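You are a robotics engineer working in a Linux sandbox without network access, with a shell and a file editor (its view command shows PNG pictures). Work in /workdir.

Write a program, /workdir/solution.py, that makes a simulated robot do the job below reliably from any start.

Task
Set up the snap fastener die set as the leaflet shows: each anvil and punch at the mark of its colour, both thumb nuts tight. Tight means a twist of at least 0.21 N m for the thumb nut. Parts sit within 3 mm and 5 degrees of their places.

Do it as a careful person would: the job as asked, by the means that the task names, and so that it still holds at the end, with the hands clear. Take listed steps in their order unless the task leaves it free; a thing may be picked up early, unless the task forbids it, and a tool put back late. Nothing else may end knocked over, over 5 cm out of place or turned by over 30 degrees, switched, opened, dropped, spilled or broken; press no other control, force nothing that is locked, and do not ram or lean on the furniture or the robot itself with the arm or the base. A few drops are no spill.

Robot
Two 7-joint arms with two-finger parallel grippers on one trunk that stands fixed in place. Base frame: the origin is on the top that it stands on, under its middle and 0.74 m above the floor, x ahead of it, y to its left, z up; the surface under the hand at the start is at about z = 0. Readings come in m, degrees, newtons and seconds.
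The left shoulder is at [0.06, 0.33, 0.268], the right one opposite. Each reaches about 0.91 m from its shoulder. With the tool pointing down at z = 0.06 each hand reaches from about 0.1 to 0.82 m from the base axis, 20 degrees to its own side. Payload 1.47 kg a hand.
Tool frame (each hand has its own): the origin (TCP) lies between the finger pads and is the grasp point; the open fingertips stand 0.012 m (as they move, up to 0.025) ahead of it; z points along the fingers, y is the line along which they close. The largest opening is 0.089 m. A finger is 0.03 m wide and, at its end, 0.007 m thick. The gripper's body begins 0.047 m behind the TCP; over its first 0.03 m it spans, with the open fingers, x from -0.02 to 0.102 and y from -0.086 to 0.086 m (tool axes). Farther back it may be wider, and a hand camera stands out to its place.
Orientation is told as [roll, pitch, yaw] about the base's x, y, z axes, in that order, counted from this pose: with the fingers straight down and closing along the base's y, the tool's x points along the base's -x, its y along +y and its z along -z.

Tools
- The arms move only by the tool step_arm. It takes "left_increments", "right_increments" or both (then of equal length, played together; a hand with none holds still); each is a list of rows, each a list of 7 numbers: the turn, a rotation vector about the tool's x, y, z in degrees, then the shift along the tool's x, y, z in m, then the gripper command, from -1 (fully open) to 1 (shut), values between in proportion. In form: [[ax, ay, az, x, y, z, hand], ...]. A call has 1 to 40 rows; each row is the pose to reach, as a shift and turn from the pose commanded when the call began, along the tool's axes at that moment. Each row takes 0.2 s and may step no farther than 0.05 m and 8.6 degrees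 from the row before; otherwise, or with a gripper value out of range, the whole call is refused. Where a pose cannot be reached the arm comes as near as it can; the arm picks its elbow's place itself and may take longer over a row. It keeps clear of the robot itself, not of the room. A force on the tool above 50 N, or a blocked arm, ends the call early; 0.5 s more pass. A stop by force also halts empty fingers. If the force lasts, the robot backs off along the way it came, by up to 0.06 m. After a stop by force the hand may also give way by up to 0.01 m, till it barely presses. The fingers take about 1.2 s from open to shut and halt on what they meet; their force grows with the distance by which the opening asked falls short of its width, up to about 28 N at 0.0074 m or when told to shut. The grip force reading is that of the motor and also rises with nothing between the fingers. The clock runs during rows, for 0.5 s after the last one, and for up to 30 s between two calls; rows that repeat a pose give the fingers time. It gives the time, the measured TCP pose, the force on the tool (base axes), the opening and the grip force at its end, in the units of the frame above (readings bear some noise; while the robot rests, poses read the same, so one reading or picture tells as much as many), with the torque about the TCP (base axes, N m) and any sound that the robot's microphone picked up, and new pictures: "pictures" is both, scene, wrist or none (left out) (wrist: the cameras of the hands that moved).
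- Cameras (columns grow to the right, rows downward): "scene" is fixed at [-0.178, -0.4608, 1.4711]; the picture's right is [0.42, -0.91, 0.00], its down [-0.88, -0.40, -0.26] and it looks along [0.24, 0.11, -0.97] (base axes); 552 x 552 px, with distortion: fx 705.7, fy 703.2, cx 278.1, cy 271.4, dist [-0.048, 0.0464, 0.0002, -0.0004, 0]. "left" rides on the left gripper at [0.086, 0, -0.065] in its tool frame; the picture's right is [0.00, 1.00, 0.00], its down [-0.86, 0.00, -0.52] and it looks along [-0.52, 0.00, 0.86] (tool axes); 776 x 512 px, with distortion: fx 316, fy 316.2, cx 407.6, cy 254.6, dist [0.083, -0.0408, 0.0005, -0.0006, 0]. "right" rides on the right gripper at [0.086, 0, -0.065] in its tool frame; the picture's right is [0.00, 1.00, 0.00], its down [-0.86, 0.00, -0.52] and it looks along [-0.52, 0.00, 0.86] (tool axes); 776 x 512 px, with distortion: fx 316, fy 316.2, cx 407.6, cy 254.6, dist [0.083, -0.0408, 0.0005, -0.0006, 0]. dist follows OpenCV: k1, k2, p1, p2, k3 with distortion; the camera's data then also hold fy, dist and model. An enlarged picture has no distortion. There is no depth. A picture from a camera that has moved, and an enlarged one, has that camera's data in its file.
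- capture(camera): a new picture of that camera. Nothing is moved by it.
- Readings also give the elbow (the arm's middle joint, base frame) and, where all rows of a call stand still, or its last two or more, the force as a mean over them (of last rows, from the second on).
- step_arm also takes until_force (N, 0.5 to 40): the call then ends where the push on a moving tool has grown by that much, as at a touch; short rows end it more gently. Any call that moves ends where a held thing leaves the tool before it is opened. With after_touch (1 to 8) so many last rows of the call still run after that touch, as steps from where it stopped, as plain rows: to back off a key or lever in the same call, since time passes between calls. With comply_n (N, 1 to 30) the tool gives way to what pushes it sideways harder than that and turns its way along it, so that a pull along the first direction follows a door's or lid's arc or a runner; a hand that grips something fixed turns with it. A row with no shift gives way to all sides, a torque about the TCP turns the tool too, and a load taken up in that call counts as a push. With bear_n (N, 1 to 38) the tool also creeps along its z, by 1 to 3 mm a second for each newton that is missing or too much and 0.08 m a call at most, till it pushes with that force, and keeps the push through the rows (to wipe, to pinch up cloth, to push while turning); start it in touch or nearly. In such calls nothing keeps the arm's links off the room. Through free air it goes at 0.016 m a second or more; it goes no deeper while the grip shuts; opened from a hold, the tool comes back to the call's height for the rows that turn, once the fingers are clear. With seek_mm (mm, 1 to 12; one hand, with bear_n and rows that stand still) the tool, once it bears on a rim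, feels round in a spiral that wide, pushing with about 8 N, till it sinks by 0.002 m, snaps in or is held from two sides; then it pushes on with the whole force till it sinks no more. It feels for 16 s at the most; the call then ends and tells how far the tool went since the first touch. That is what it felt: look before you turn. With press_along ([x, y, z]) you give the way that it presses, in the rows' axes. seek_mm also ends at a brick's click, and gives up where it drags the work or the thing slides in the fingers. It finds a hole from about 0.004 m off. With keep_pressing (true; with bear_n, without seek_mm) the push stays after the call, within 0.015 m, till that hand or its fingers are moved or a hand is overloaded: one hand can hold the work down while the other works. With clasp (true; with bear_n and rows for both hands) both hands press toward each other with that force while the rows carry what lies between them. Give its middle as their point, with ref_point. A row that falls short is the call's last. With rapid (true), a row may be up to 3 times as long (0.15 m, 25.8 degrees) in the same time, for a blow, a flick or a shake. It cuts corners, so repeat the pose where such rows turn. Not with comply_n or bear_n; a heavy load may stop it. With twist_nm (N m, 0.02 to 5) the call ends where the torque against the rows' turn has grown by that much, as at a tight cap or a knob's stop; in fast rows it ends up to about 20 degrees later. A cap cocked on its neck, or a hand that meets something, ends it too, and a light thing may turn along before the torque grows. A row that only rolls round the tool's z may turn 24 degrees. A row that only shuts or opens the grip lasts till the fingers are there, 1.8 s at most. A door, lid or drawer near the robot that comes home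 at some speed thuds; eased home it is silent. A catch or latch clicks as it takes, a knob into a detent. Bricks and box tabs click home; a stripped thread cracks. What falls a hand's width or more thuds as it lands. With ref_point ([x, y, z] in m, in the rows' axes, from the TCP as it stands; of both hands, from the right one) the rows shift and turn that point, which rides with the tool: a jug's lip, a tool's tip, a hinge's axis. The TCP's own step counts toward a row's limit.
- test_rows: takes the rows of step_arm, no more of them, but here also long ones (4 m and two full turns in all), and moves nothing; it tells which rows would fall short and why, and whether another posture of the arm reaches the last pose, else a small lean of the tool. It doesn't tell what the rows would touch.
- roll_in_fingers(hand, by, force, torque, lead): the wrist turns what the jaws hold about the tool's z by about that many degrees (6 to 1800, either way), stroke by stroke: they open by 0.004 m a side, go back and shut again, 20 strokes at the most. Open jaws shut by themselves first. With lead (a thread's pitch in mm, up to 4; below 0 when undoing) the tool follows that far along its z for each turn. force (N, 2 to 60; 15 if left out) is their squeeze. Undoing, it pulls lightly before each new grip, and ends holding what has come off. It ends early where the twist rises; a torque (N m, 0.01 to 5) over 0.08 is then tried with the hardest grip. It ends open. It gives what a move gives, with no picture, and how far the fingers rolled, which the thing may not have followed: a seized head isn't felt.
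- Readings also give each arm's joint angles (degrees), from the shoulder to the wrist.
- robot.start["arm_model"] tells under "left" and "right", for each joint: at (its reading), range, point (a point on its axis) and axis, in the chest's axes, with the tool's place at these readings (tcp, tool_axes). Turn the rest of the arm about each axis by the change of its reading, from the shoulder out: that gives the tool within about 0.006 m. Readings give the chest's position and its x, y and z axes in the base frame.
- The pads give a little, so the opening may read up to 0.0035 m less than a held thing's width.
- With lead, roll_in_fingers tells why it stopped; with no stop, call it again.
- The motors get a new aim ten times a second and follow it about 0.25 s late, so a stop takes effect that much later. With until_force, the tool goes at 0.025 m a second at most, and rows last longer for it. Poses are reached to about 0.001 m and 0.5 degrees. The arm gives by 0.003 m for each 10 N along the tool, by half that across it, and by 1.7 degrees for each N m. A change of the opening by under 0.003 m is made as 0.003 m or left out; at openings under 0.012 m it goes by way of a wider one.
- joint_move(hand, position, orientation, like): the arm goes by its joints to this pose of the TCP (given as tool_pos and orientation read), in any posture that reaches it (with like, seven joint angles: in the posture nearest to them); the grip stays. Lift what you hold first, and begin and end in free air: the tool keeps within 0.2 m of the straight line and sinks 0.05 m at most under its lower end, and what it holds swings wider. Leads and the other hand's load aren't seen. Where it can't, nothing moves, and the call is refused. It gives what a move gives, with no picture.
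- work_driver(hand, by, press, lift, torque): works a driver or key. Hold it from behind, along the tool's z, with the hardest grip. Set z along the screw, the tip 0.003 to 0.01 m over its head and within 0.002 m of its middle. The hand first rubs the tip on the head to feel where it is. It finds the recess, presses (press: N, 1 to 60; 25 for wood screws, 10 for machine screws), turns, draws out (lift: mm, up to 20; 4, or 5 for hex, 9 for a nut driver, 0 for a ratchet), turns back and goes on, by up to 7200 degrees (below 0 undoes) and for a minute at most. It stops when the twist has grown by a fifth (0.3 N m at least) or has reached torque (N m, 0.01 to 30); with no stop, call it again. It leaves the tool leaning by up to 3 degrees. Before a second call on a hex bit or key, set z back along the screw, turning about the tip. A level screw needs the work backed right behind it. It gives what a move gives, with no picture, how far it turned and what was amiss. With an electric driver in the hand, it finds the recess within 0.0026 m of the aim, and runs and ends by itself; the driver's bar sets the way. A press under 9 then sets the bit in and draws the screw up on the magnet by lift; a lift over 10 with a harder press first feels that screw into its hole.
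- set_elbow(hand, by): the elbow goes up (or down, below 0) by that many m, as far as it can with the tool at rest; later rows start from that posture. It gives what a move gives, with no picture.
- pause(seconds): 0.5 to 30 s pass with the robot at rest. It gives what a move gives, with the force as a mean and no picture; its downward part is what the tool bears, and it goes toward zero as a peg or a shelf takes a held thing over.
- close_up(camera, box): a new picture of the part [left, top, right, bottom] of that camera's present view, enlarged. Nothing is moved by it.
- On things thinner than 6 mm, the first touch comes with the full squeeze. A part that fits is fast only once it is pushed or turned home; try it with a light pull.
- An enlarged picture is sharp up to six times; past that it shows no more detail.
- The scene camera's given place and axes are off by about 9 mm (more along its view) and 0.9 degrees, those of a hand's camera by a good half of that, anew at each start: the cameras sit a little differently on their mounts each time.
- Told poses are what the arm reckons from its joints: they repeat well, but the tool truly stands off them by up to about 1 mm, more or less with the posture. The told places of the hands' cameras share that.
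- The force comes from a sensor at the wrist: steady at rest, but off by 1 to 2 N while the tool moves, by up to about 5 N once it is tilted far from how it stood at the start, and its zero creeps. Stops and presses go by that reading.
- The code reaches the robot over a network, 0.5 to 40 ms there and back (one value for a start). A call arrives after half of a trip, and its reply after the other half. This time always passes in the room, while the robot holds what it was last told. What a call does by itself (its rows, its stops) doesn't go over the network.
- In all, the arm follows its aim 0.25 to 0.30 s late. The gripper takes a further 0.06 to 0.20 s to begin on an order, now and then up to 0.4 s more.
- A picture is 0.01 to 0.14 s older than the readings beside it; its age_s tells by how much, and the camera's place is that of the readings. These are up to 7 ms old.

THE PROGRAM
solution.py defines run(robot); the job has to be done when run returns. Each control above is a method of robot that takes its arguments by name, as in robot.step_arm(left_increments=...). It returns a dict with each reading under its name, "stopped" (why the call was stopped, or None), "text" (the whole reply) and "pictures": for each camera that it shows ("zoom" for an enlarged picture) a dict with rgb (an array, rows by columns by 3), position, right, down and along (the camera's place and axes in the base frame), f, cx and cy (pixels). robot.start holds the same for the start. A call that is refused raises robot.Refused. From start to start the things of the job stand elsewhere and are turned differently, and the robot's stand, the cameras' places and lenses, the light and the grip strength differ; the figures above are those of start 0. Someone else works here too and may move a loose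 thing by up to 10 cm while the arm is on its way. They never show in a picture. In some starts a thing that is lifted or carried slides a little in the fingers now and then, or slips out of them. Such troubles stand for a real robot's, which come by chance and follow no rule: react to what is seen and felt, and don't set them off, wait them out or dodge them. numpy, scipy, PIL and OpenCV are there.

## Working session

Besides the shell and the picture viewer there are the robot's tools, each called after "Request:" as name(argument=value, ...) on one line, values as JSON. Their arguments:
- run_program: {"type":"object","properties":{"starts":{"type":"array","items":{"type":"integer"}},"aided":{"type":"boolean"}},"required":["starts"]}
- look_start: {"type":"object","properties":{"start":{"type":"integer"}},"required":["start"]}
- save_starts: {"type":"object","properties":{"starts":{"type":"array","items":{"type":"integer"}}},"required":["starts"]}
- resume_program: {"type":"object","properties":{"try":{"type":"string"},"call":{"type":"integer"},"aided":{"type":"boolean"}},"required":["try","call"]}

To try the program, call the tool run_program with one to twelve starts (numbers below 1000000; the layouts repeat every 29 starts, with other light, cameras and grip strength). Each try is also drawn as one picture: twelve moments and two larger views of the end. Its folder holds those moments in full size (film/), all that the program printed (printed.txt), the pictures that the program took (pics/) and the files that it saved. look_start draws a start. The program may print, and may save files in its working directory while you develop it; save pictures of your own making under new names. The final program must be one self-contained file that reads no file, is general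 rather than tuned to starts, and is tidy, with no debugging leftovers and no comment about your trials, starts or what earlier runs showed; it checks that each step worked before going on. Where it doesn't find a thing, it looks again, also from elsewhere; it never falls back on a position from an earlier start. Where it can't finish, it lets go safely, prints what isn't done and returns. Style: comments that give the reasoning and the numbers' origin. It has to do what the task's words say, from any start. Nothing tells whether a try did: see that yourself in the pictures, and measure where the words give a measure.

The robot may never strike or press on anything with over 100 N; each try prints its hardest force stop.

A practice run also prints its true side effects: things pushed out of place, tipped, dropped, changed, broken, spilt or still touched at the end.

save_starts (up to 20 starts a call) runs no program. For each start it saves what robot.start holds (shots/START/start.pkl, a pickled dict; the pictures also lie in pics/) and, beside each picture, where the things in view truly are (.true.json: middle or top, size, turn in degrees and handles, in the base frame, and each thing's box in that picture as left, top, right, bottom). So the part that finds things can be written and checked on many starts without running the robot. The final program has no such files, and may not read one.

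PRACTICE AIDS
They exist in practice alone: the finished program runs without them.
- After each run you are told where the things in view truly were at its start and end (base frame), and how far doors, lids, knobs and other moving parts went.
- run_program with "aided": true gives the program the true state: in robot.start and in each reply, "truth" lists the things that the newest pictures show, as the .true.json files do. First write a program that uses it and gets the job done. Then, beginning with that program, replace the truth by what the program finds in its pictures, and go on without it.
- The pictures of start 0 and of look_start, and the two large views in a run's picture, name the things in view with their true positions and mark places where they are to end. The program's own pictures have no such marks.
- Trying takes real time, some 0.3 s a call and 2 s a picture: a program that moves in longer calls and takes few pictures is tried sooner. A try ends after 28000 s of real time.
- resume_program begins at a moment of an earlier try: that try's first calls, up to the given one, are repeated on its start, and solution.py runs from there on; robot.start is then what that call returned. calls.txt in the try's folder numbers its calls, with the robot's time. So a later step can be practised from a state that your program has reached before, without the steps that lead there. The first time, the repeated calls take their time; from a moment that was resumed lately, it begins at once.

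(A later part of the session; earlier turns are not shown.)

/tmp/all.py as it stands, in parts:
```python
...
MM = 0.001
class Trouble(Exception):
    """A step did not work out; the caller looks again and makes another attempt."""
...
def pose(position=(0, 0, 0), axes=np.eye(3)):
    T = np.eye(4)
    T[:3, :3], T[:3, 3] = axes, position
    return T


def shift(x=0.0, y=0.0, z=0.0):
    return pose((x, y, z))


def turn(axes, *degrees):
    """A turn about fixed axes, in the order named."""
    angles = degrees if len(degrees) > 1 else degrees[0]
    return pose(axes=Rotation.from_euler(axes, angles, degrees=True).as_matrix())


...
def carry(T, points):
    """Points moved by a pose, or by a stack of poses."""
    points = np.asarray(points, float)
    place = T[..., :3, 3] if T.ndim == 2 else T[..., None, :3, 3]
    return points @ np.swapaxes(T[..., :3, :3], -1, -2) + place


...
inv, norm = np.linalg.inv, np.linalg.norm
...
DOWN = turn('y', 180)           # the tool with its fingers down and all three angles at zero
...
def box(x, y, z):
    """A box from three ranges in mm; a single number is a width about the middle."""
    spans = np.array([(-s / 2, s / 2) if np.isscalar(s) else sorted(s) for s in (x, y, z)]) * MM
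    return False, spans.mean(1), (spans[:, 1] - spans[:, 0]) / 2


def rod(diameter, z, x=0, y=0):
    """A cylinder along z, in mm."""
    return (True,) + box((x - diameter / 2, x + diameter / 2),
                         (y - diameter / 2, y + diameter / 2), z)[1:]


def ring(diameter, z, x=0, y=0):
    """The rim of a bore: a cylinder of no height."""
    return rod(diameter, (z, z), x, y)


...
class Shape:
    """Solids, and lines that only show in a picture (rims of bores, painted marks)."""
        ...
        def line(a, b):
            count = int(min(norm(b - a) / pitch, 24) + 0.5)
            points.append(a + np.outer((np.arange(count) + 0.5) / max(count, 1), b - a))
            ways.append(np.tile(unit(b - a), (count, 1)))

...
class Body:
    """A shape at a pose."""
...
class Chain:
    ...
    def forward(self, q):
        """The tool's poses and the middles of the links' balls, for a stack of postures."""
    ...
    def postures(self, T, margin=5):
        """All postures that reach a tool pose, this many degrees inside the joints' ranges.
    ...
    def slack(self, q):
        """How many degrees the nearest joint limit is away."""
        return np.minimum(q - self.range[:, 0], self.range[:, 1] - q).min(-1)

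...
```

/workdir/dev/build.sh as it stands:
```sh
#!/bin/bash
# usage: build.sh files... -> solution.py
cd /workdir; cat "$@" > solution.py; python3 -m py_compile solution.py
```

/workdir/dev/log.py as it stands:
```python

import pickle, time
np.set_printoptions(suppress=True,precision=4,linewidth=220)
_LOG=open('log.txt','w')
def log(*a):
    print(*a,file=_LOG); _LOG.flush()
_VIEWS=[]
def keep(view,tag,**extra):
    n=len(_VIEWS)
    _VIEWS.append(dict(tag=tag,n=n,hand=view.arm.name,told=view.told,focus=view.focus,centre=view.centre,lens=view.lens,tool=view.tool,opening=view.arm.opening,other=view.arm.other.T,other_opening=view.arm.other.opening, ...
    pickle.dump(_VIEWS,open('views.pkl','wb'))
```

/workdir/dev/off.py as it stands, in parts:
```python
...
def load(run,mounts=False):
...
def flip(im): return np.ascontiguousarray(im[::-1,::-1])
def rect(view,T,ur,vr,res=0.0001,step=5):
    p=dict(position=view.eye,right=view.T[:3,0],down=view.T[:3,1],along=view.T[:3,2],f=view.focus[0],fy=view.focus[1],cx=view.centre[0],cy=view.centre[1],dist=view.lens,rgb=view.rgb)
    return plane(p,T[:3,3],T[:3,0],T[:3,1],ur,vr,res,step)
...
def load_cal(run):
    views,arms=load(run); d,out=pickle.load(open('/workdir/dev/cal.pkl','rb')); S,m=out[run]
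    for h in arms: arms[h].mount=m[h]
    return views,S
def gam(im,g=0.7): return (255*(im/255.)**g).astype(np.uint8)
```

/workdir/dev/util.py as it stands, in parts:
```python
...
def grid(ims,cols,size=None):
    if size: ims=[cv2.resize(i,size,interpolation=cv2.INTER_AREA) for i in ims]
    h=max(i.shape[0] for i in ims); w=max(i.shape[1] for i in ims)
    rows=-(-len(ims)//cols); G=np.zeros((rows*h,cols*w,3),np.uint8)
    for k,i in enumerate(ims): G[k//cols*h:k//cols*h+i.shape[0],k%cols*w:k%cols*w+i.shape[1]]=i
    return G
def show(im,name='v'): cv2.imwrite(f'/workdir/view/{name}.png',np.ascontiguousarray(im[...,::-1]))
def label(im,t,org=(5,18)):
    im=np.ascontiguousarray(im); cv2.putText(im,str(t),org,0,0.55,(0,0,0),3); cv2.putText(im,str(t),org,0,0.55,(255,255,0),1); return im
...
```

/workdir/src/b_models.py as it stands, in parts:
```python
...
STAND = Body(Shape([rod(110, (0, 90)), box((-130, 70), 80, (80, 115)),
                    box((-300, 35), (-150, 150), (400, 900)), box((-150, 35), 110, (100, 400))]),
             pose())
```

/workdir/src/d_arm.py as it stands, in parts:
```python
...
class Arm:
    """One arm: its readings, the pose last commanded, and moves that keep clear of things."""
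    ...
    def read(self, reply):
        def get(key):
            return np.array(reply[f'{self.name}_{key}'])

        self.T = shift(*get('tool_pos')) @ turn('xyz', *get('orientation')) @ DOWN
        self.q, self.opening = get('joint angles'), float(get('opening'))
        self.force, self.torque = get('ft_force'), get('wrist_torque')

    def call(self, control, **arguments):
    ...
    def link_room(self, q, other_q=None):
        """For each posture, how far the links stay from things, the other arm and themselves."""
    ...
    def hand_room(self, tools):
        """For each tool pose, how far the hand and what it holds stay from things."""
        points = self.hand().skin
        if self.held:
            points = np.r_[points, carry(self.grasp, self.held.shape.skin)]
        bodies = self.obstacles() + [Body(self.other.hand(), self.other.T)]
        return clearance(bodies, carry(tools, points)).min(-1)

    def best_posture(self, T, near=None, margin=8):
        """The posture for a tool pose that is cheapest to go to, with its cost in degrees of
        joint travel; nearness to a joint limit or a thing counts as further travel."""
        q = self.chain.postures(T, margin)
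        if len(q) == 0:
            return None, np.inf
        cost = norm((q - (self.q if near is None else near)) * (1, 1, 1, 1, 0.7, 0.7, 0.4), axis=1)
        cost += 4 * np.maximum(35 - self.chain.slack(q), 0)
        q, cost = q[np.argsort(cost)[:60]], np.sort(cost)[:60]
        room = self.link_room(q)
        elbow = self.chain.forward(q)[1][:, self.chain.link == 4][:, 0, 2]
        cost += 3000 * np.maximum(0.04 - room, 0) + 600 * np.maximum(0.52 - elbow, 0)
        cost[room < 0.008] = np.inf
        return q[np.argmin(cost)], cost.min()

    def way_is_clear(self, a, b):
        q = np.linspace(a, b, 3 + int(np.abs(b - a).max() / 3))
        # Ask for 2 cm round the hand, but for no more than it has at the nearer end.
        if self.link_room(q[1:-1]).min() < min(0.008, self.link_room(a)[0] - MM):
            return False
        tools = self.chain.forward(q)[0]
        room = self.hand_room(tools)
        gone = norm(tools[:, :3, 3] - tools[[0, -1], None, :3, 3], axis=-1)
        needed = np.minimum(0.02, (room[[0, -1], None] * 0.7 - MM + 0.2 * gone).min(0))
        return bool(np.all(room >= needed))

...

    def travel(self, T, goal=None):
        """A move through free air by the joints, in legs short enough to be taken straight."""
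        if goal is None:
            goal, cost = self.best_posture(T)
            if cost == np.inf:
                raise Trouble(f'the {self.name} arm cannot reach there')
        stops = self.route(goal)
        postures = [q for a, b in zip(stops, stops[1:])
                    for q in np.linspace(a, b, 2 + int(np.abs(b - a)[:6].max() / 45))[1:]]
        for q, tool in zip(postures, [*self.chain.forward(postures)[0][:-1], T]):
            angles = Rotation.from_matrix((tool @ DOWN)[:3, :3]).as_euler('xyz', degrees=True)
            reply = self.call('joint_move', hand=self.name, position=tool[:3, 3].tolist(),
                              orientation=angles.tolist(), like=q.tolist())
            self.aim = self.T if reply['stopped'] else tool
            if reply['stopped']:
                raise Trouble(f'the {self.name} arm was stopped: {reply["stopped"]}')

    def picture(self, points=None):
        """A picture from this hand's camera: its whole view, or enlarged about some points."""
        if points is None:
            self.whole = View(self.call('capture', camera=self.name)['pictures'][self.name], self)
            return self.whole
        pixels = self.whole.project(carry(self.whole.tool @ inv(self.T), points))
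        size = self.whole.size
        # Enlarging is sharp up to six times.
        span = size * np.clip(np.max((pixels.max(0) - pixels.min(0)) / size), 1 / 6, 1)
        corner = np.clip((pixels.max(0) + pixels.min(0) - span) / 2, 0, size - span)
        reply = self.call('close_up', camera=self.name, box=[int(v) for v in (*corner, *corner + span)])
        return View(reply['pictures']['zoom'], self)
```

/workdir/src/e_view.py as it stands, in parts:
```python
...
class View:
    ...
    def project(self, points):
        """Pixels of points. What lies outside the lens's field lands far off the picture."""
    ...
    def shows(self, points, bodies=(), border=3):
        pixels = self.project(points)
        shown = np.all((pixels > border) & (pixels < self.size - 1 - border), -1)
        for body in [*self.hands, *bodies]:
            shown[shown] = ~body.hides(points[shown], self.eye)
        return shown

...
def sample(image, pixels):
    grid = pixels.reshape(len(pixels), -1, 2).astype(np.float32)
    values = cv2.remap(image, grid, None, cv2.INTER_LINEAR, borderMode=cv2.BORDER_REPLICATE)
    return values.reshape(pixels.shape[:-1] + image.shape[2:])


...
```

View /workdir/view/v.png

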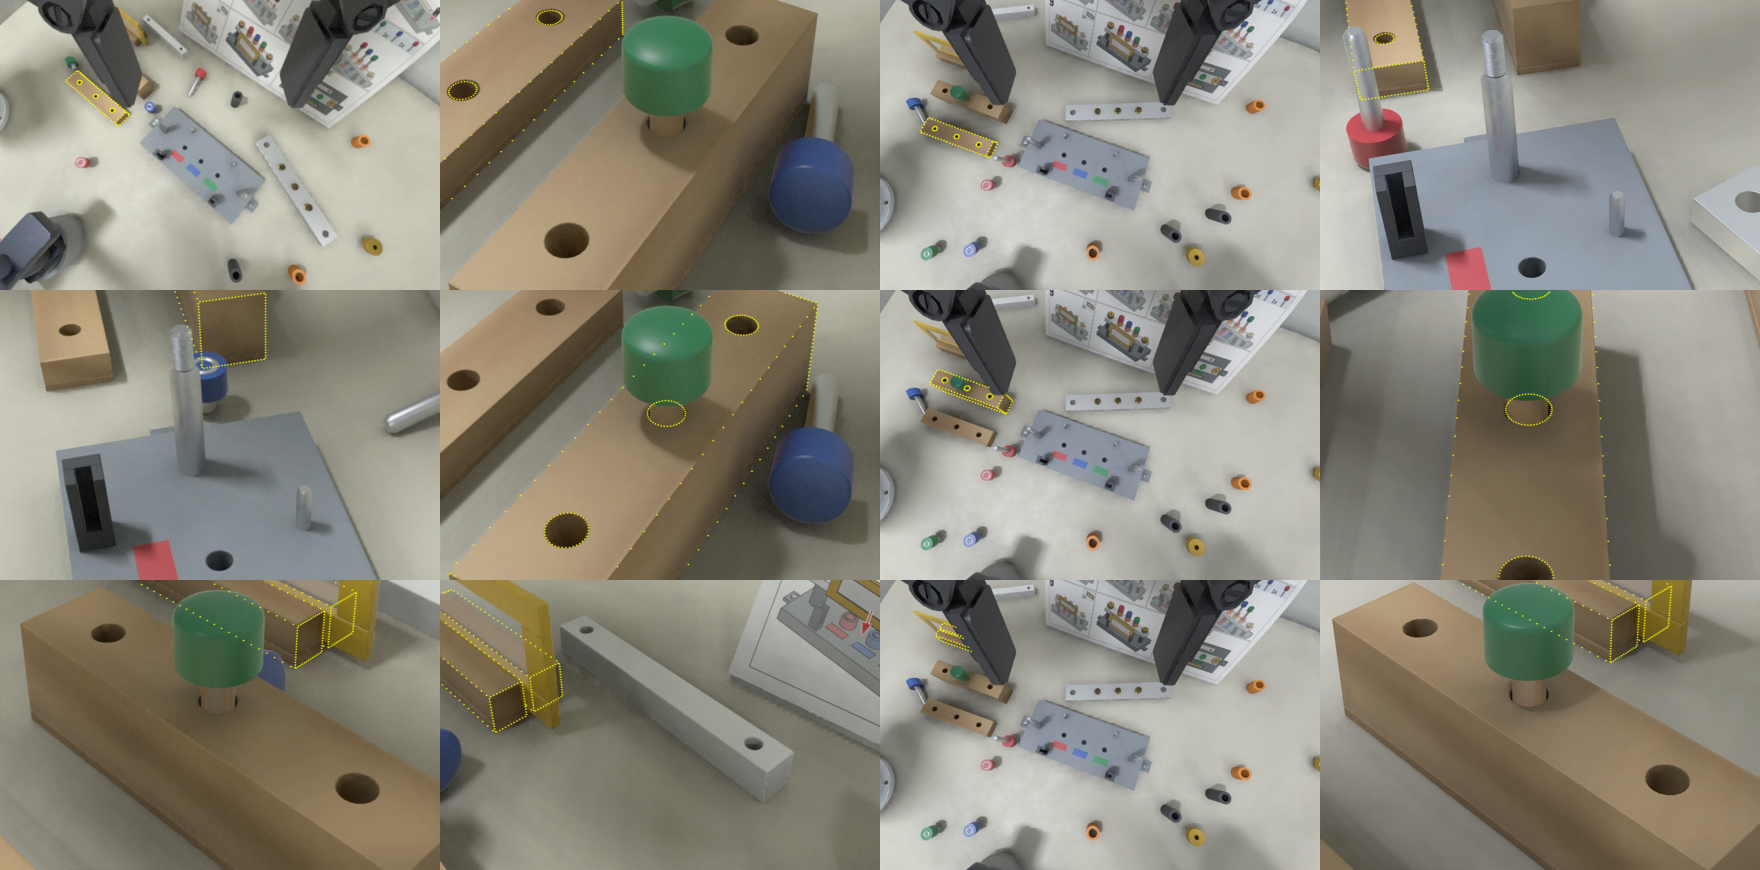

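View /workdir/view/w.png

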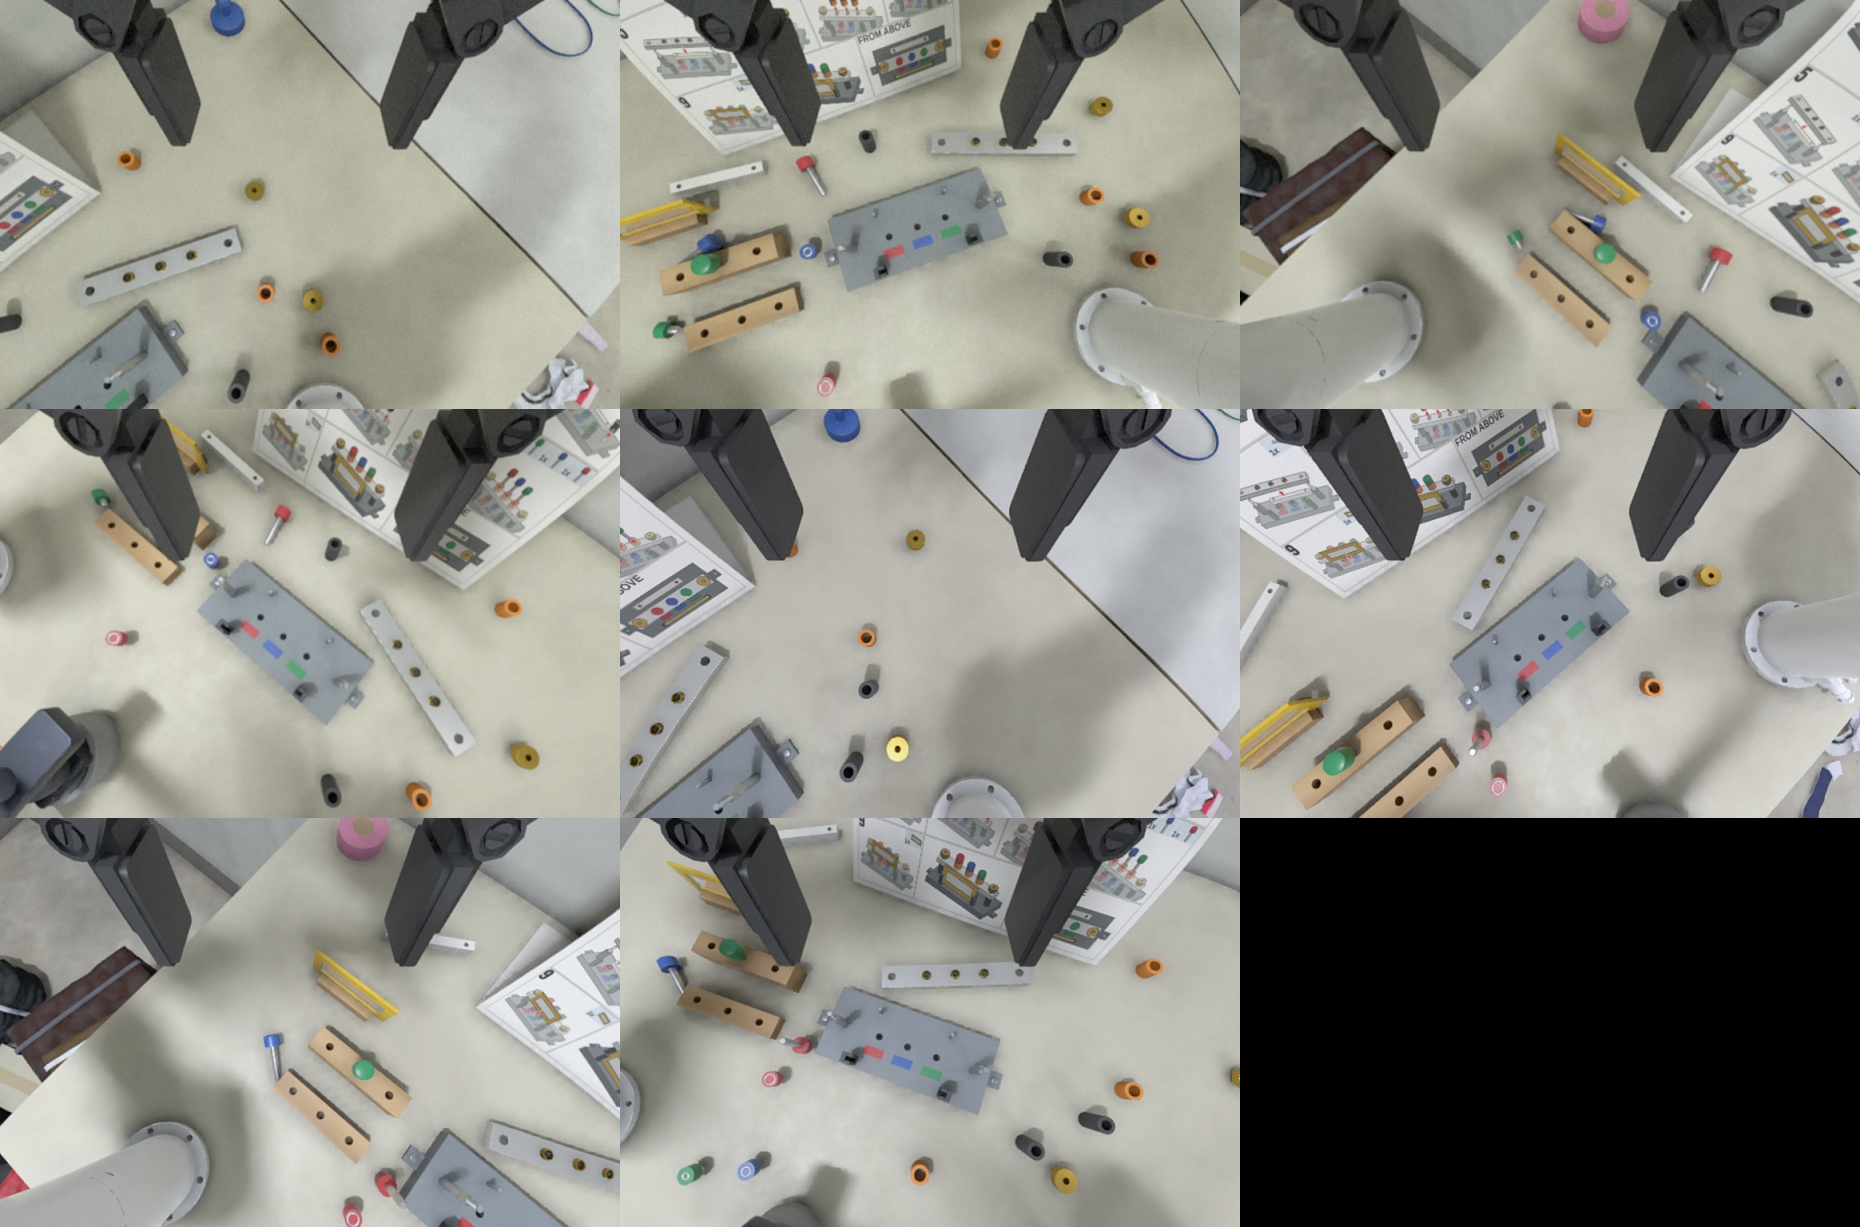

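```bash
cd /workdir/dev; cat > t5.py <<'E'
from dims import *
A,SA=load_cal('007_start9'); B,SB=load_cal('007_start19')
# leaflet: look at it rectified on a guessed plane
ims=[]
for V in (A,B):
    vs=[v for v in V if v.tag=='survey']
    # triangulate by search: plane x0, lean 27 deg; compare two views
    best=[]
    for lean in (20,23,25,27,30,33):
      for x0 in np.arange(0.44,0.56,0.002):
        T=shift(x0,0,0)@turn('y',lean)@pose(axes=np.array([[0,0,-1],[-1,0,0],[0,1,0.]]))
        u,w=np.meshgrid(np.arange(-.15,.2,.002),np.arange(0.01,.16,.002)); P=carry(T,np.c_[u.ravel(),w.ravel(),0*u.ravel()])
        a,b=vs[1],vs[3]; m=a.shows(P)&b.shows(P)
        ia,ib=[sample(v.tone,v.project(P[m])[:,None]).mean(-1).ravel() for v in(a,b)]
        best.append((np.corrcoef(ia,ib)[0,1],lean,x0,T))
    best.sort(key=lambda b:-b[0]); print([b[:3] for b in best[:4]])
    T=best[0][3]
    ims+=[rect(v,T,(-280,330),(-20,320),0.0007,20) for v in(vs[1],vs[3])]
show(grid(ims,2))
E
python3 t5.py
```

```text
[(np.float64(0.8062538202859437), 20, np.float64(0.522)), (np.float64(0.8055368911222706), 20, np.float64(0.524)), (np.float64(0.8054912376644223), 20, np.float64(0.52)), (np.float64(0.8044052825725764), 20, np.float64(0.526))]
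[(np.float64(0.8509037345871858), 20, np.float64(0.542)), (np.float64(0.849497070213556), 20, np.float64(0.54)), (np.float64(0.8482318045587222), 23, np.float64(0.54)), (np.float64(0.8482213628146875), 23, np.float64(0.538))]
```

View /workdir/view/v.png

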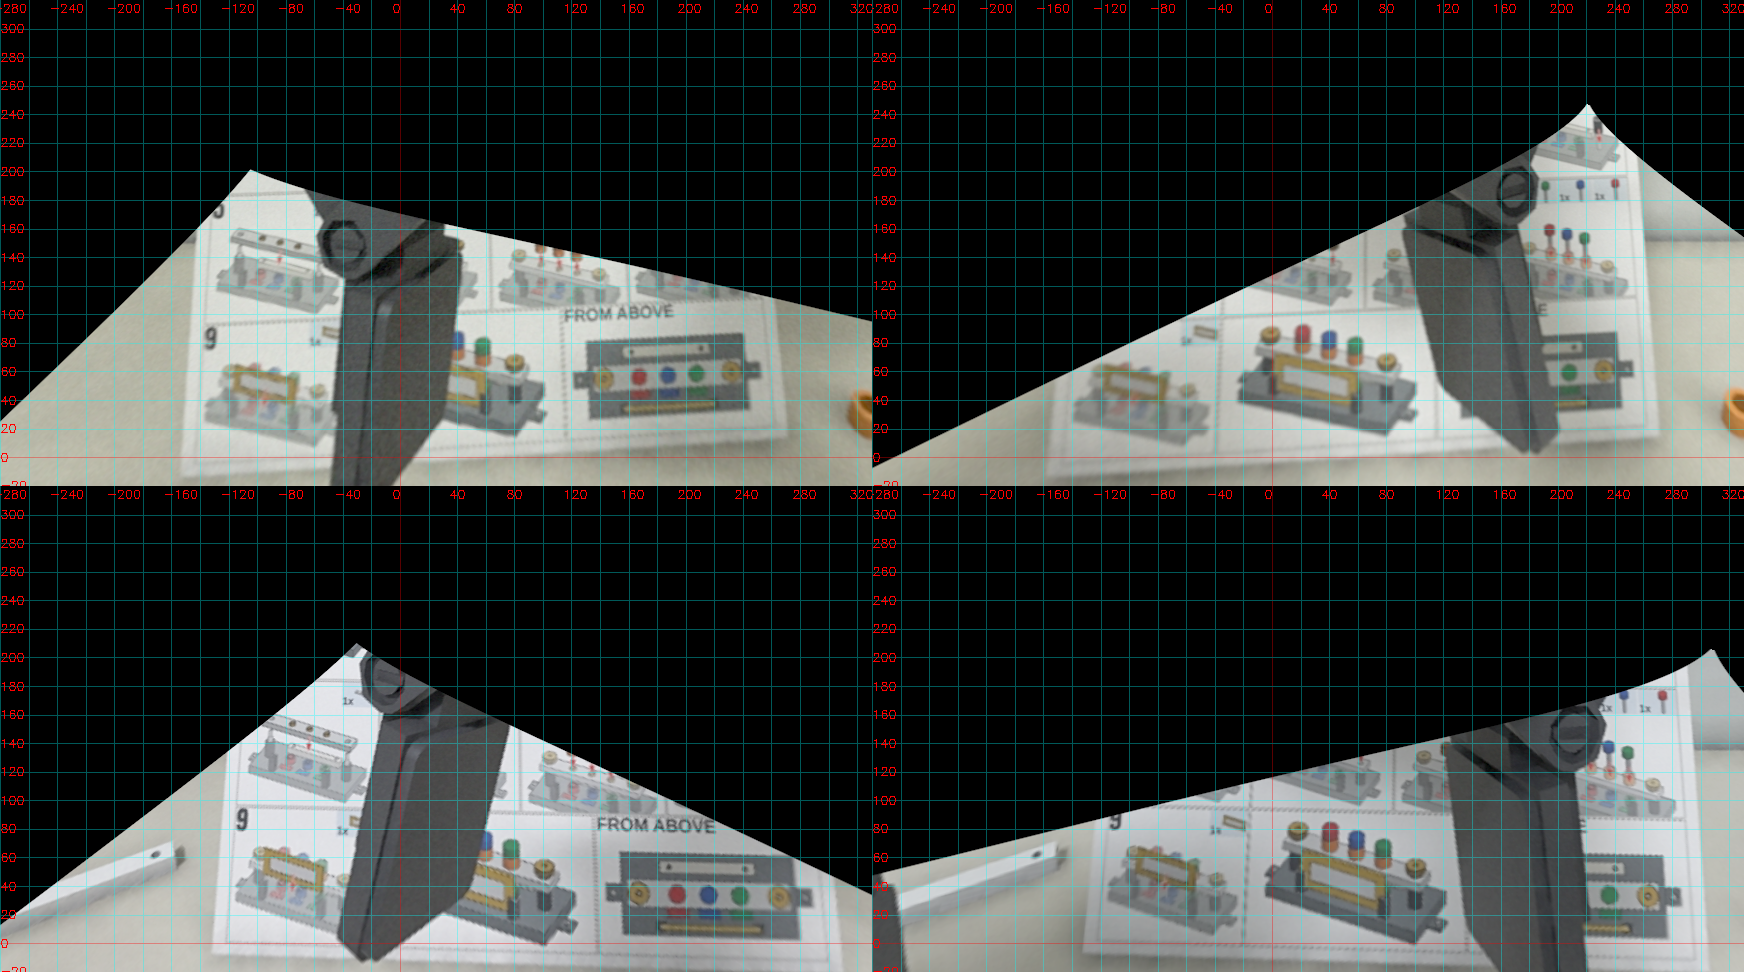

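```bash
cd /workdir; cat >> src/b_models.py <<'E'

# The die set. All sizes were measured by fitting edges to calibrated close-ups. The shoe's frame
# lies in the middle of its top face, with x away from the marks and y along the row of holes.
STATIONS = (-45, 0, 45)         # y of the three holes, marks and bushes
PILLARS = (-100, 100)
SHOE_HEIGHT = 19.5 * MM
SHOE = Shape(
    [box(109.8, 249.7, (-19.8, 0))]
    + [solid for s in (-1, 1) for solid in (
        rod(12, (0, 51.5), 0, s * 100), rod(8, (51.5, 67.4), 0, s * 100),       # pillar and stud
        rod(4.9, (0, 20), 35.5, s * 54.6),                                      # fence pin
        box((-50.9, -47.1), (s * 62.2, s * 71), (0, 35.7)),                     # slotted post
        box((-41, -37.2), (s * 62.2, s * 71), (0, 35.7)),
        box((-50.9, -37.2), (s * 71, s * 76.3), (0, 35.7)),
        box(23.5, (s * 124.85, s * 146.5), (-19.8, -15)))],                     # ear
    [line for y in STATIONS for line in (ring(9.9, 0, 0, y), box((-31, -17), (y - 15, y + 15), 0))])
MARKS = np.array([(-24, y, 0) for y in STATIONS]) * MM

# What else stands on the table: the wooden racks, and the wooden holder of the guard.
RACKS = [Shape([box(34, 149.5, (0, height))], [ring(bore, height, 0, y) for y in (-50, 0, 50)])
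         for height, bore in ((18, 9.6), (40, 11))]
HOLDER = Shape([box((s * 3, s * 18), 99, (0, 20)) for s in (-1, 1)])
E
python3 - <<'E'
s=open('/workdir/src/d_arm.py').read()
a=s.index("    def best_posture"); b=s.index("    def way_is_clear")
s=s[:a]+'''    def options(self, tools, costs=0, margin=8):
        """The ways to take one of these tool poses, cheapest first, as (cost, tool, posture).
        The cost is in degrees of joint travel; nearness to a joint limit or to a thing, and a
        low elbow, count as further travel."""
        found = []
        for T, extra in zip(tools, np.broadcast_to(costs, len(tools))):
            q = self.chain.postures(T, margin)
            cost = norm((q - self.q) * (1, 1, 1, 1, 0.7, 0.7, 0.4), axis=1) + extra
            cost += 4 * np.maximum(35 - self.chain.slack(q), 0)
            found += [(cost[i], T, q[i]) for i in np.argsort(cost)[:36:2]]
        found = sorted(found, key=lambda option: option[0])[:150]
        if not found:
            return []
        cost, tools, q = (np.array(column) for column in zip(*found))
        room = self.link_room(q)
        elbow = self.chain.forward(q)[1][:, self.chain.link == 4][:, 0, 2]
        cost += 3000 * np.maximum(0.04 - room, 0) + 600 * np.maximum(0.52 - elbow, 0)
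        return [(cost[i], tools[i], q[i]) for i in np.argsort(cost) if room[i] > 0.008]

'''+s[b:]
s=s.replace('''    def travel(self, T, goal=None):
        """A move through free air by the joints, in legs short enough to be taken straight."""
        if goal is None:
            goal, cost = self.best_posture(T)
            if cost == np.inf:
                raise Trouble(f'the {self.name} arm cannot reach there')
        stops''','''    def travel(self, T, goal):
        """A move through free air by the joints, in legs short enough to be taken straight."""
        stops''')
s=s.replace('''    def picture(self''','''    def travel_to_any(self, tools, costs=0):
        """Go to the cheapest of these tool poses that is clear of things and can be got to."""
        tools = np.array(tools)
        clear = self.hand_room(tools) > 0.015
        failure = Trouble(f'the {self.name} arm cannot reach there')
        for _, T, q in self.options(tools[clear], (costs + np.zeros(len(tools)))[clear])[:60:12]:
            try:
                return self.travel(T, q)
            except Trouble as trouble:
                failure = trouble
        raise failure

    def picture(self''')
open('/workdir/src/d_arm.py','w').write(s)
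E
cat > dev/collect2.py <<'E'

CAMERA = np.array([0.086, 0, -0.065])
def viewpoint(point, distance, slant, heading, off=24):
    T = turn('yz', off - slant, heading) @ DOWN
    sight = np.array([-np.sin(np.radians(off)), 0, np.cos(np.radians(off))])
    return shift(*(point - T[:3, :3] @ (CAMERA + distance * sight))) @ T

def run(robot):
    truth=robot.start['truth']
    g=[t for t in truth if t['name']=='finger guard']
    obst=[STAND,Body(Shape([box((520,800),2000,(0,280)),box((0,800),2000,(0,85))]),pose())]
    L,R=[Arm(robot,n,lambda:obst) for n in('left','right')]
    L.other,R.other=R,L
    S=np.array([g[0]['centre'][0]-0.13,g[0]['centre'][1]-0.35,0.02])
    def park(a):
        a.travel_to_any([shift(0.16,0.62*a.side,0.33)@turn('z',-150*a.side)@DOWN]); log('park',a.q)
    def cube(P,h): return P+np.array(list(itertools.product(*[(-x,x) for x in h])))
    for a in (L,R):
        pts=[(0.18,0.08),(0.45,0.08),(0.45,0.33),(0.45,0.55),(0.18,0.55),(0.18,0.33)]
        for x,y in (pts[::-1] if a is R else pts):
            t=time.time()
            try:
                a.travel_to_any([viewpoint(np.array([x,y*a.side,0]),0.42,8,h) for h in range(0,360,15)])
                a.call('pause',seconds=0.5); keep(a.picture(),'survey'); log(a.name,x,y,a.q,time.time()-t)
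            except Trouble as e: log(e)
        for h0,slant in ((0,20),(90,40),(180,20),(270,40)):
            try:
                a.travel_to_any([viewpoint(S+[0,0,0.01],0.3,slant,h0+h) for h in(-30,-15,0,15,30)],np.array([40,15,0,15,40]))
                a.call('pause',seconds=0.5); keep(a.picture(cube(S,(0.06,0.13,0.03))),'shoe'); log(a.name,h0,a.q)
            except Trouble as e: log(e)
        park(a)
E
dev/build.sh src/*.py dev/log.py dev/collect2.py
```

```text
(no output)
```

Request:
run_program(starts=[0,1], aided=true)

```text
start 0: the program ran to its end; ended at 74 s after 63 calls; force stops 0; side effects: none; picture: runs/008_start0/film.png
truly, at the start (base frame, m): anvil middle [0.205, 0.06, 0.019], turned -90.0 degrees; punch middle [0.308, -0.072, 0.034], turned 10.0 degrees; urethane spring middle [0.401, -0.296, 0.01], turned 118.0 degrees; anvil middle [0.117, -0.024, 0.013], turned -116.0 degrees; punch middle [0.322, 0.072, 0.01], turned -178.0 degrees; urethane spring middle [0.266, -0.62, 0.01], turned -147.0 degrees; anvil middle [0.115, 0.118, 0.013], turned 78.0 degrees; punch middle [0.285, 0.06, 0.038], turned -90.0 degrees; urethane spring middle [0.263, -0.418, 0.01], turned 123.0 degrees; cloth fence middle [0.377, -0.017, 0.008], turned -91.0 degrees; guide plate middle [0.402, -0.546, 0.01], turned -121.0 degrees; pillar spacer middle [0.377, -0.342, 0.02], turned 172.0 degrees; pillar spacer middle [0.082, -0.502, 0.02], turned -11.0 degrees; finger guard middle [0.375, 0.14, 0.035], turned -90.0 degrees; thumb nut middle [0.262, -0.479, 0.009], turned -33.0 degrees; thumb nut middle [0.141, -0.536, 0.009], turned 103.0 degrees
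truly, at the end (base frame, m): anvil middle [0.205, 0.06, 0.019], turned -90.0 degrees; punch middle [0.308, -0.072, 0.034], turned 10.0 degrees; urethane spring middle [0.401, -0.296, 0.01], turned 118.0 degrees; anvil middle [0.117, -0.024, 0.013], turned -116.0 degrees; punch middle [0.322, 0.072, 0.01], turned -178.0 degrees; urethane spring middle [0.266, -0.62, 0.01], turned -147.0 degrees; anvil middle [0.115, 0.118, 0.013], turned 78.0 degrees; punch middle [0.285, 0.06, 0.038], turned -90.0 degrees; urethane spring middle [0.263, -0.418, 0.01], turned 123.0 degrees; cloth fence middle [0.377, -0.017, 0.008], turned -91.0 degrees; guide plate middle [0.402, -0.546, 0.01], turned -121.0 degrees; pillar spacer middle [0.377, -0.342, 0.02], turned 172.0 degrees; pillar spacer middle [0.082, -0.502, 0.02], turned -11.0 degrees; finger guard middle [0.375, 0.14, 0.035], turned -90.0 degrees; thumb nut middle [0.262, -0.479, 0.009], turned -33.0 degrees; thumb nut middle [0.141, -0.536, 0.009], turned 103.0 degrees

start 1: the program ran to its end; ended at 82 s after 73 calls; force stops 0; side effects: none; picture: runs/008_start1/film.png
truly, at the start (base frame, m): anvil middle [0.225, 0.101, 0.013], turned -117.0 degrees; punch middle [0.335, -0.008, 0.011], turned -60.0 degrees; urethane spring middle [0.189, -0.289, 0.01], turned 118.0 degrees; anvil middle [0.276, 0.019, 0.013], turned 110.0 degrees; punch middle [0.335, 0.16, 0.038], turned -90.0 degrees; anvil middle [0.115, 0.126, 0.013], turned -60.0 degrees; punch middle [0.335, 0.11, 0.038], turned -90.0 degrees; urethane spring middle [0.263, -0.523, 0.01], turned -135.0 degrees; cloth fence middle [0.112, -0.08, 0.008], turned 137.0 degrees; guide plate middle [0.338, -0.432, 0.01],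 turned 88.0 degrees; pillar spacer middle [0.415, -0.354, 0.02], turned -83.0 degrees; finger guard middle [0.425, 0.19, 0.035], turned -90.0 degrees; thumb nut middle [0.146, -0.608, 0.009], turned -100.0 degrees; thumb nut middle [0.415, -0.565, 0.009], turned -37.0 degrees; leaflet middle [0.557, -0.059, 0.133], turned -88.0 degrees
truly, at the end (base frame, m): anvil middle [0.225, 0.101, 0.013], turned -117.0 degrees; punch middle [0.335, -0.008, 0.011], turned -60.0 degrees; urethane spring middle [0.189, -0.289, 0.01], turned 118.0 degrees; anvil middle [0.276, 0.019, 0.013], turned 110.0 degrees; punch middle [0.335, 0.16, 0.038], turned -90.0 degrees; urethane spring middle [0.119, -0.421, 0.01], turned -64.0 degrees; anvil middle [0.115, 0.126, 0.013], turned -60.0 degrees; punch middle [0.335, 0.11, 0.038], turned -90.0 degrees; urethane spring middle [0.263, -0.523, 0.01], turned -135.0 degrees; cloth fence middle [0.112, -0.08, 0.008], turned 137.0 degrees; guide plate middle [0.338, -0.432, 0.01], turned 88.0 degrees; pillar spacer middle [0.163, -0.183, 0.02], turned 90.0 degrees; pillar spacer middle [0.415, -0.354, 0.02], turned -83.0 degrees; finger guard middle [0.425, 0.19, 0.035], turned -90.0 degrees; thumb nut middle [0.146, -0.608, 0.009], turned -100.0 degrees; thumb nut middle [0.415, -0.565, 0.009], turned -37.0 degrees
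```

```bash
cd /workdir/dev; cat ../runs/008_start0/log.txt; cat > t6.py <<'E'
from off import *
V,_=load('008_start1')
show(grid([label(flip(gam(v.rgb)),v.meta['n']) for v in V if v.tag=='survey'],4,(465,307)))
E
python3 t6.py
```

```text
left 0.18 0.08 [  46.7  -38.9    1.7  134.7   16.8   87.7 -103.4] 2.0528512001037598
left 0.45 0.08 [ 29.3 -13.   -2.3 117.7  12.6  64.9 -52.2] 2.4327237606048584
left 0.45 0.33 [ 14.3 -21.5 -20.2 122.2   8.8  75.1 -81.8] 2.661376953125
left 0.45 0.55 [ -0.9 -14.9 -32.  116.2   6.7  69.4 -64.5] 2.164304494857788
left 0.18 0.55 [ -15.5  -45.2  -36.8  128.4  -11.    98.2 -117.3] 2.2731471061706543
left 0.18 0.33 [  -6.4  -59.3   -5.7  141.7    4.6  110.5 -142.6] 2.2291927337646484
left 0 [  41.3   22.5   37.2   90.3  -10.    72.7 -100.3]
the left arm cannot reach there
left 180 [ 36.3  24.9  42.8  89.3 -21.6  72.1  83. ]
left 270 [ 22.4  -2.8  38.4 124.4  17.5  47.4 125.3]
park [ -8.4 -50.2 -39.5 128.6 -29.   93.7  -8.3]
right 0.18 0.33 [  8.1 -59.3   4.8 141.7  -5.1 110.5 144.1] 3.1334471702575684
right 0.18 0.55 [-15.9 -50.5 -16.8 138.5 -28.2  95.6 107. ] 1.8372454643249512
right 0.45 0.55 [-12.3 -15.3  -9.2 119.  -16.5  67.4  58.8] 2.334219217300415
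right 0.45 0.33 [ -0.5 -23.8   8.2 125.9 -12.2  71.8  70.4] 1.7367892265319824
right 0.45 0.08 [  8.7 -13.8  27.2 116.7  -6.7  65.4  53.1] 2.127751350402832
right 0.18 0.08 [  34.4  -39.6   10.2  134.2   21.5   90.1 -109. ] 3.1652603149414062
right 0 [  32.5  -55.     0.9  155.7    2.9   82.7 -147.5]
right 90 [  2.8 -42.5  -5.1 153.3  10.5  77.3  56.2]
right 180 [ 22.  -53.7   8.  156.3   4.6  73.6  25.8]
right 270 [ 32.4 -27.9  20.8 141.6  -0.6  77.  -39.9]
park [-15.5 -46.  -36.7 128.8 -25.1  90.9 -13.3]
```

View /workdir/view/v.png

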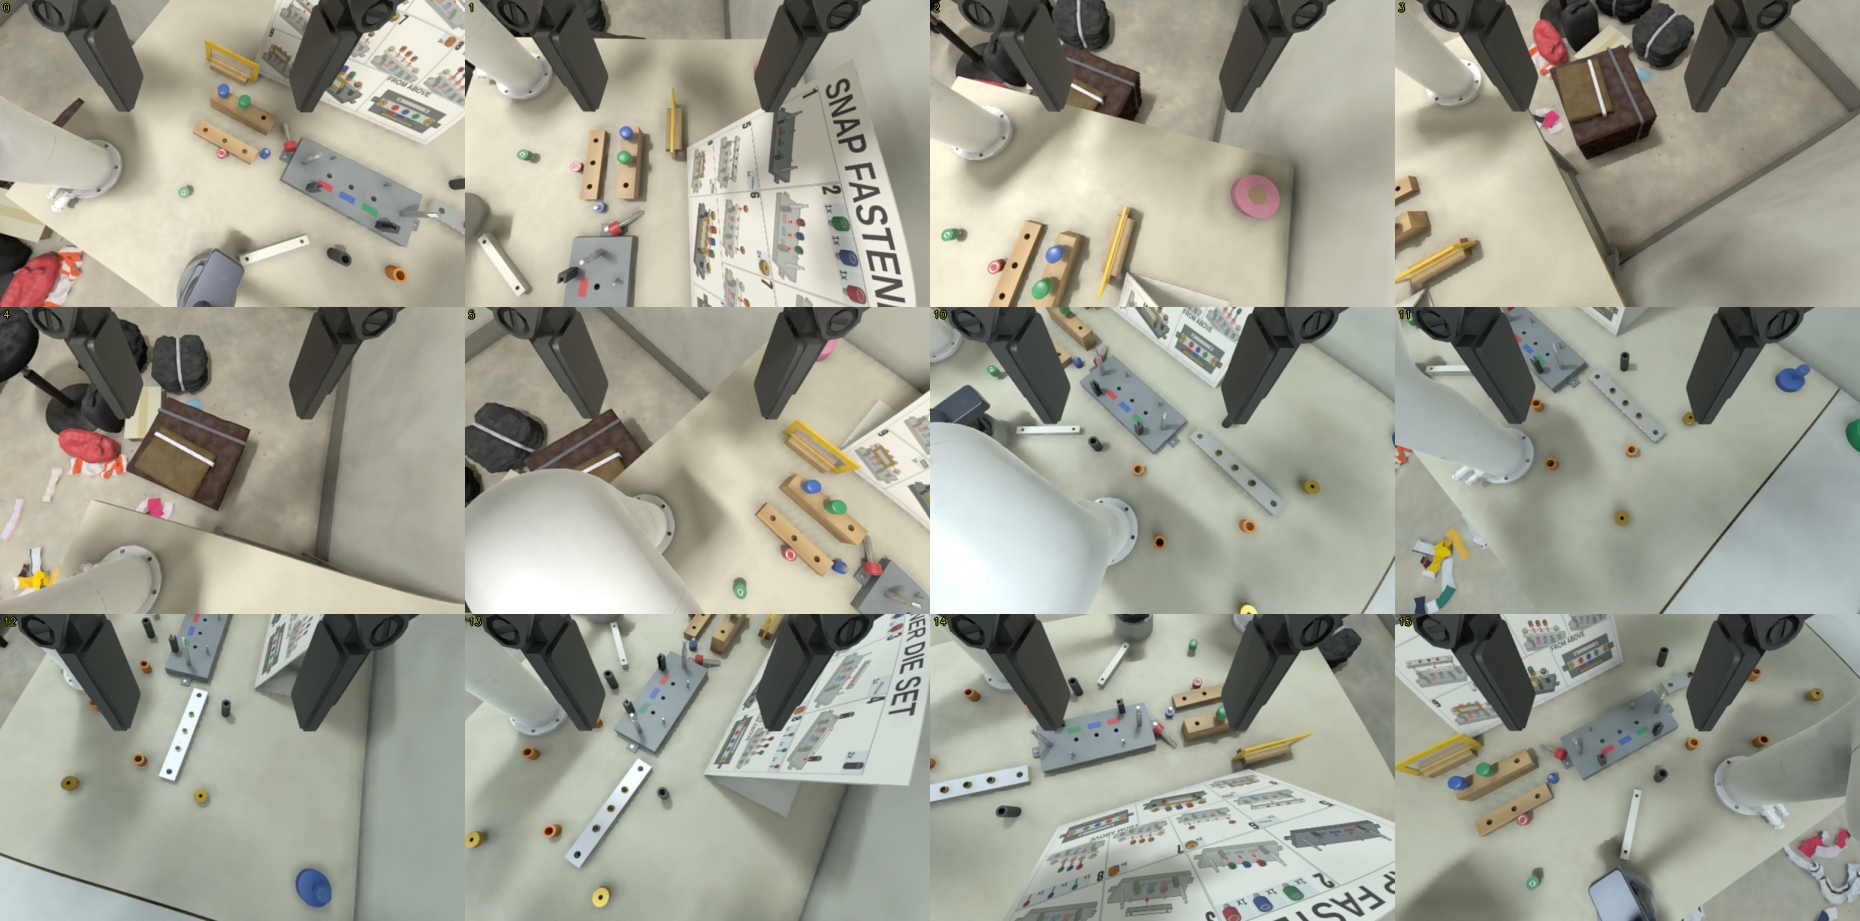

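```bash
cd /workdir/dev; cat > t7.py <<'E'
from off import *
a=json.load(open('../allt.json'))
rel=[]
for s,T in a.items():
    g=[t for t in T if t['name']=='finger guard'][0]['centre']; S=np.array([g[0]-.13,g[1]-.35,0])
    rel+=[(t['name'],*(np.array(t['centre'])-S)[:2]) for t in T]
for n in sorted({r[0] for r in rel}):
    r=np.array([x[1:] for x in rel if x[0]==n]); print(n,len(r),r.min(0),r.max(0))
# chroma scatter: white-balanced hue/sat for all survey pictures
H=np.zeros((100,360)); ims=[]
files=glob.glob('../shots/*/pics/000_left.png')
for f in files:
    rgb=cv2.GaussianBlur(cv2.imread(f)[...,::-1].astype(np.float32),(0,0),0.7)
    w=np.median(rgb[:330].reshape(-1,3),0)
    print(f.split('/')[2],w.round(),end='; ')
    hsv=cv2.cvtColor(rgb/w,cv2.COLOR_RGB2HSV)[:330]; m=hsv[...,2]>0.25
    H+=np.histogram2d(hsv[...,1][m],(hsv[...,0][m]+40)%360,bins=(100,360),range=((0,1),(0,360)))[0]
im=(np.log1p(H)/np.log(3000)*255).clip(0,255).astype(np.uint8); im=cv2.applyColorMap(cv2.resize(im,None,fx=4,fy=5,interpolation=0),cv2.COLORMAP_TURBO)[...,::-1].copy()
for h in range(-40,320,20): label(im,h,((h+40)*4,490)); cv2.line(im,((h+40)*4,0),((h+40)*4,500),(255,255,255),1)
for s in range(1,10): label(im,s/10,(0,s*50)); cv2.line(im,(0,s*50),(1440,s*50),(128,128,128),1)
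show(im)
E
python3 t7.py
```

```text
anvil 59 [-0.25  0.08] [0.09 0.42]
binding reel 1 [0.37 0.51] [0.37 0.51]
cloth fence 20 [-0.2  -0.05] [0.28 0.45]
finger guard 20 [0.13 0.35] [0.13 0.35]
guide plate 20 [ 0.04 -0.48] [ 0.17 -0.03]
leaflet 4 [ 0.26 -0.  ] [0.33 0.1 ]
pillar spacer 38 [-0.22 -0.52] [0.26 0.1 ]
punch 60 [-0.05  0.07] [0.21 0.45]
thumb nut 39 [-0.2 -0.5] [ 0.21 -0.16]
urethane spring 58 [-0.19 -0.49] [0.25 0.11]
3 [165. 159. 136.]; 8 [149. 146. 129.]; 5 [122. 118. 104.]; 17 [160. 150. 129.]; 9 [136. 134. 120.]; 2 [144. 133. 110.]; 11 [127. 121. 106.]; 13 [134. 125. 112.]; 6 [122. 113. 102.]; 14 [136. 135. 131.]; 19 [139. 137. 132.]; 7 [148. 140. 123.]; 0 [125. 117. 100.]; 10 [146. 142. 133.]; 18 [155. 151. 130.]; 15 [150. 137. 121.]; 12 [121. 126. 119.]; 16 [130. 119. 101.]; 4 [151. 142. 127.]; 1 [157. 148. 130.]; 
```

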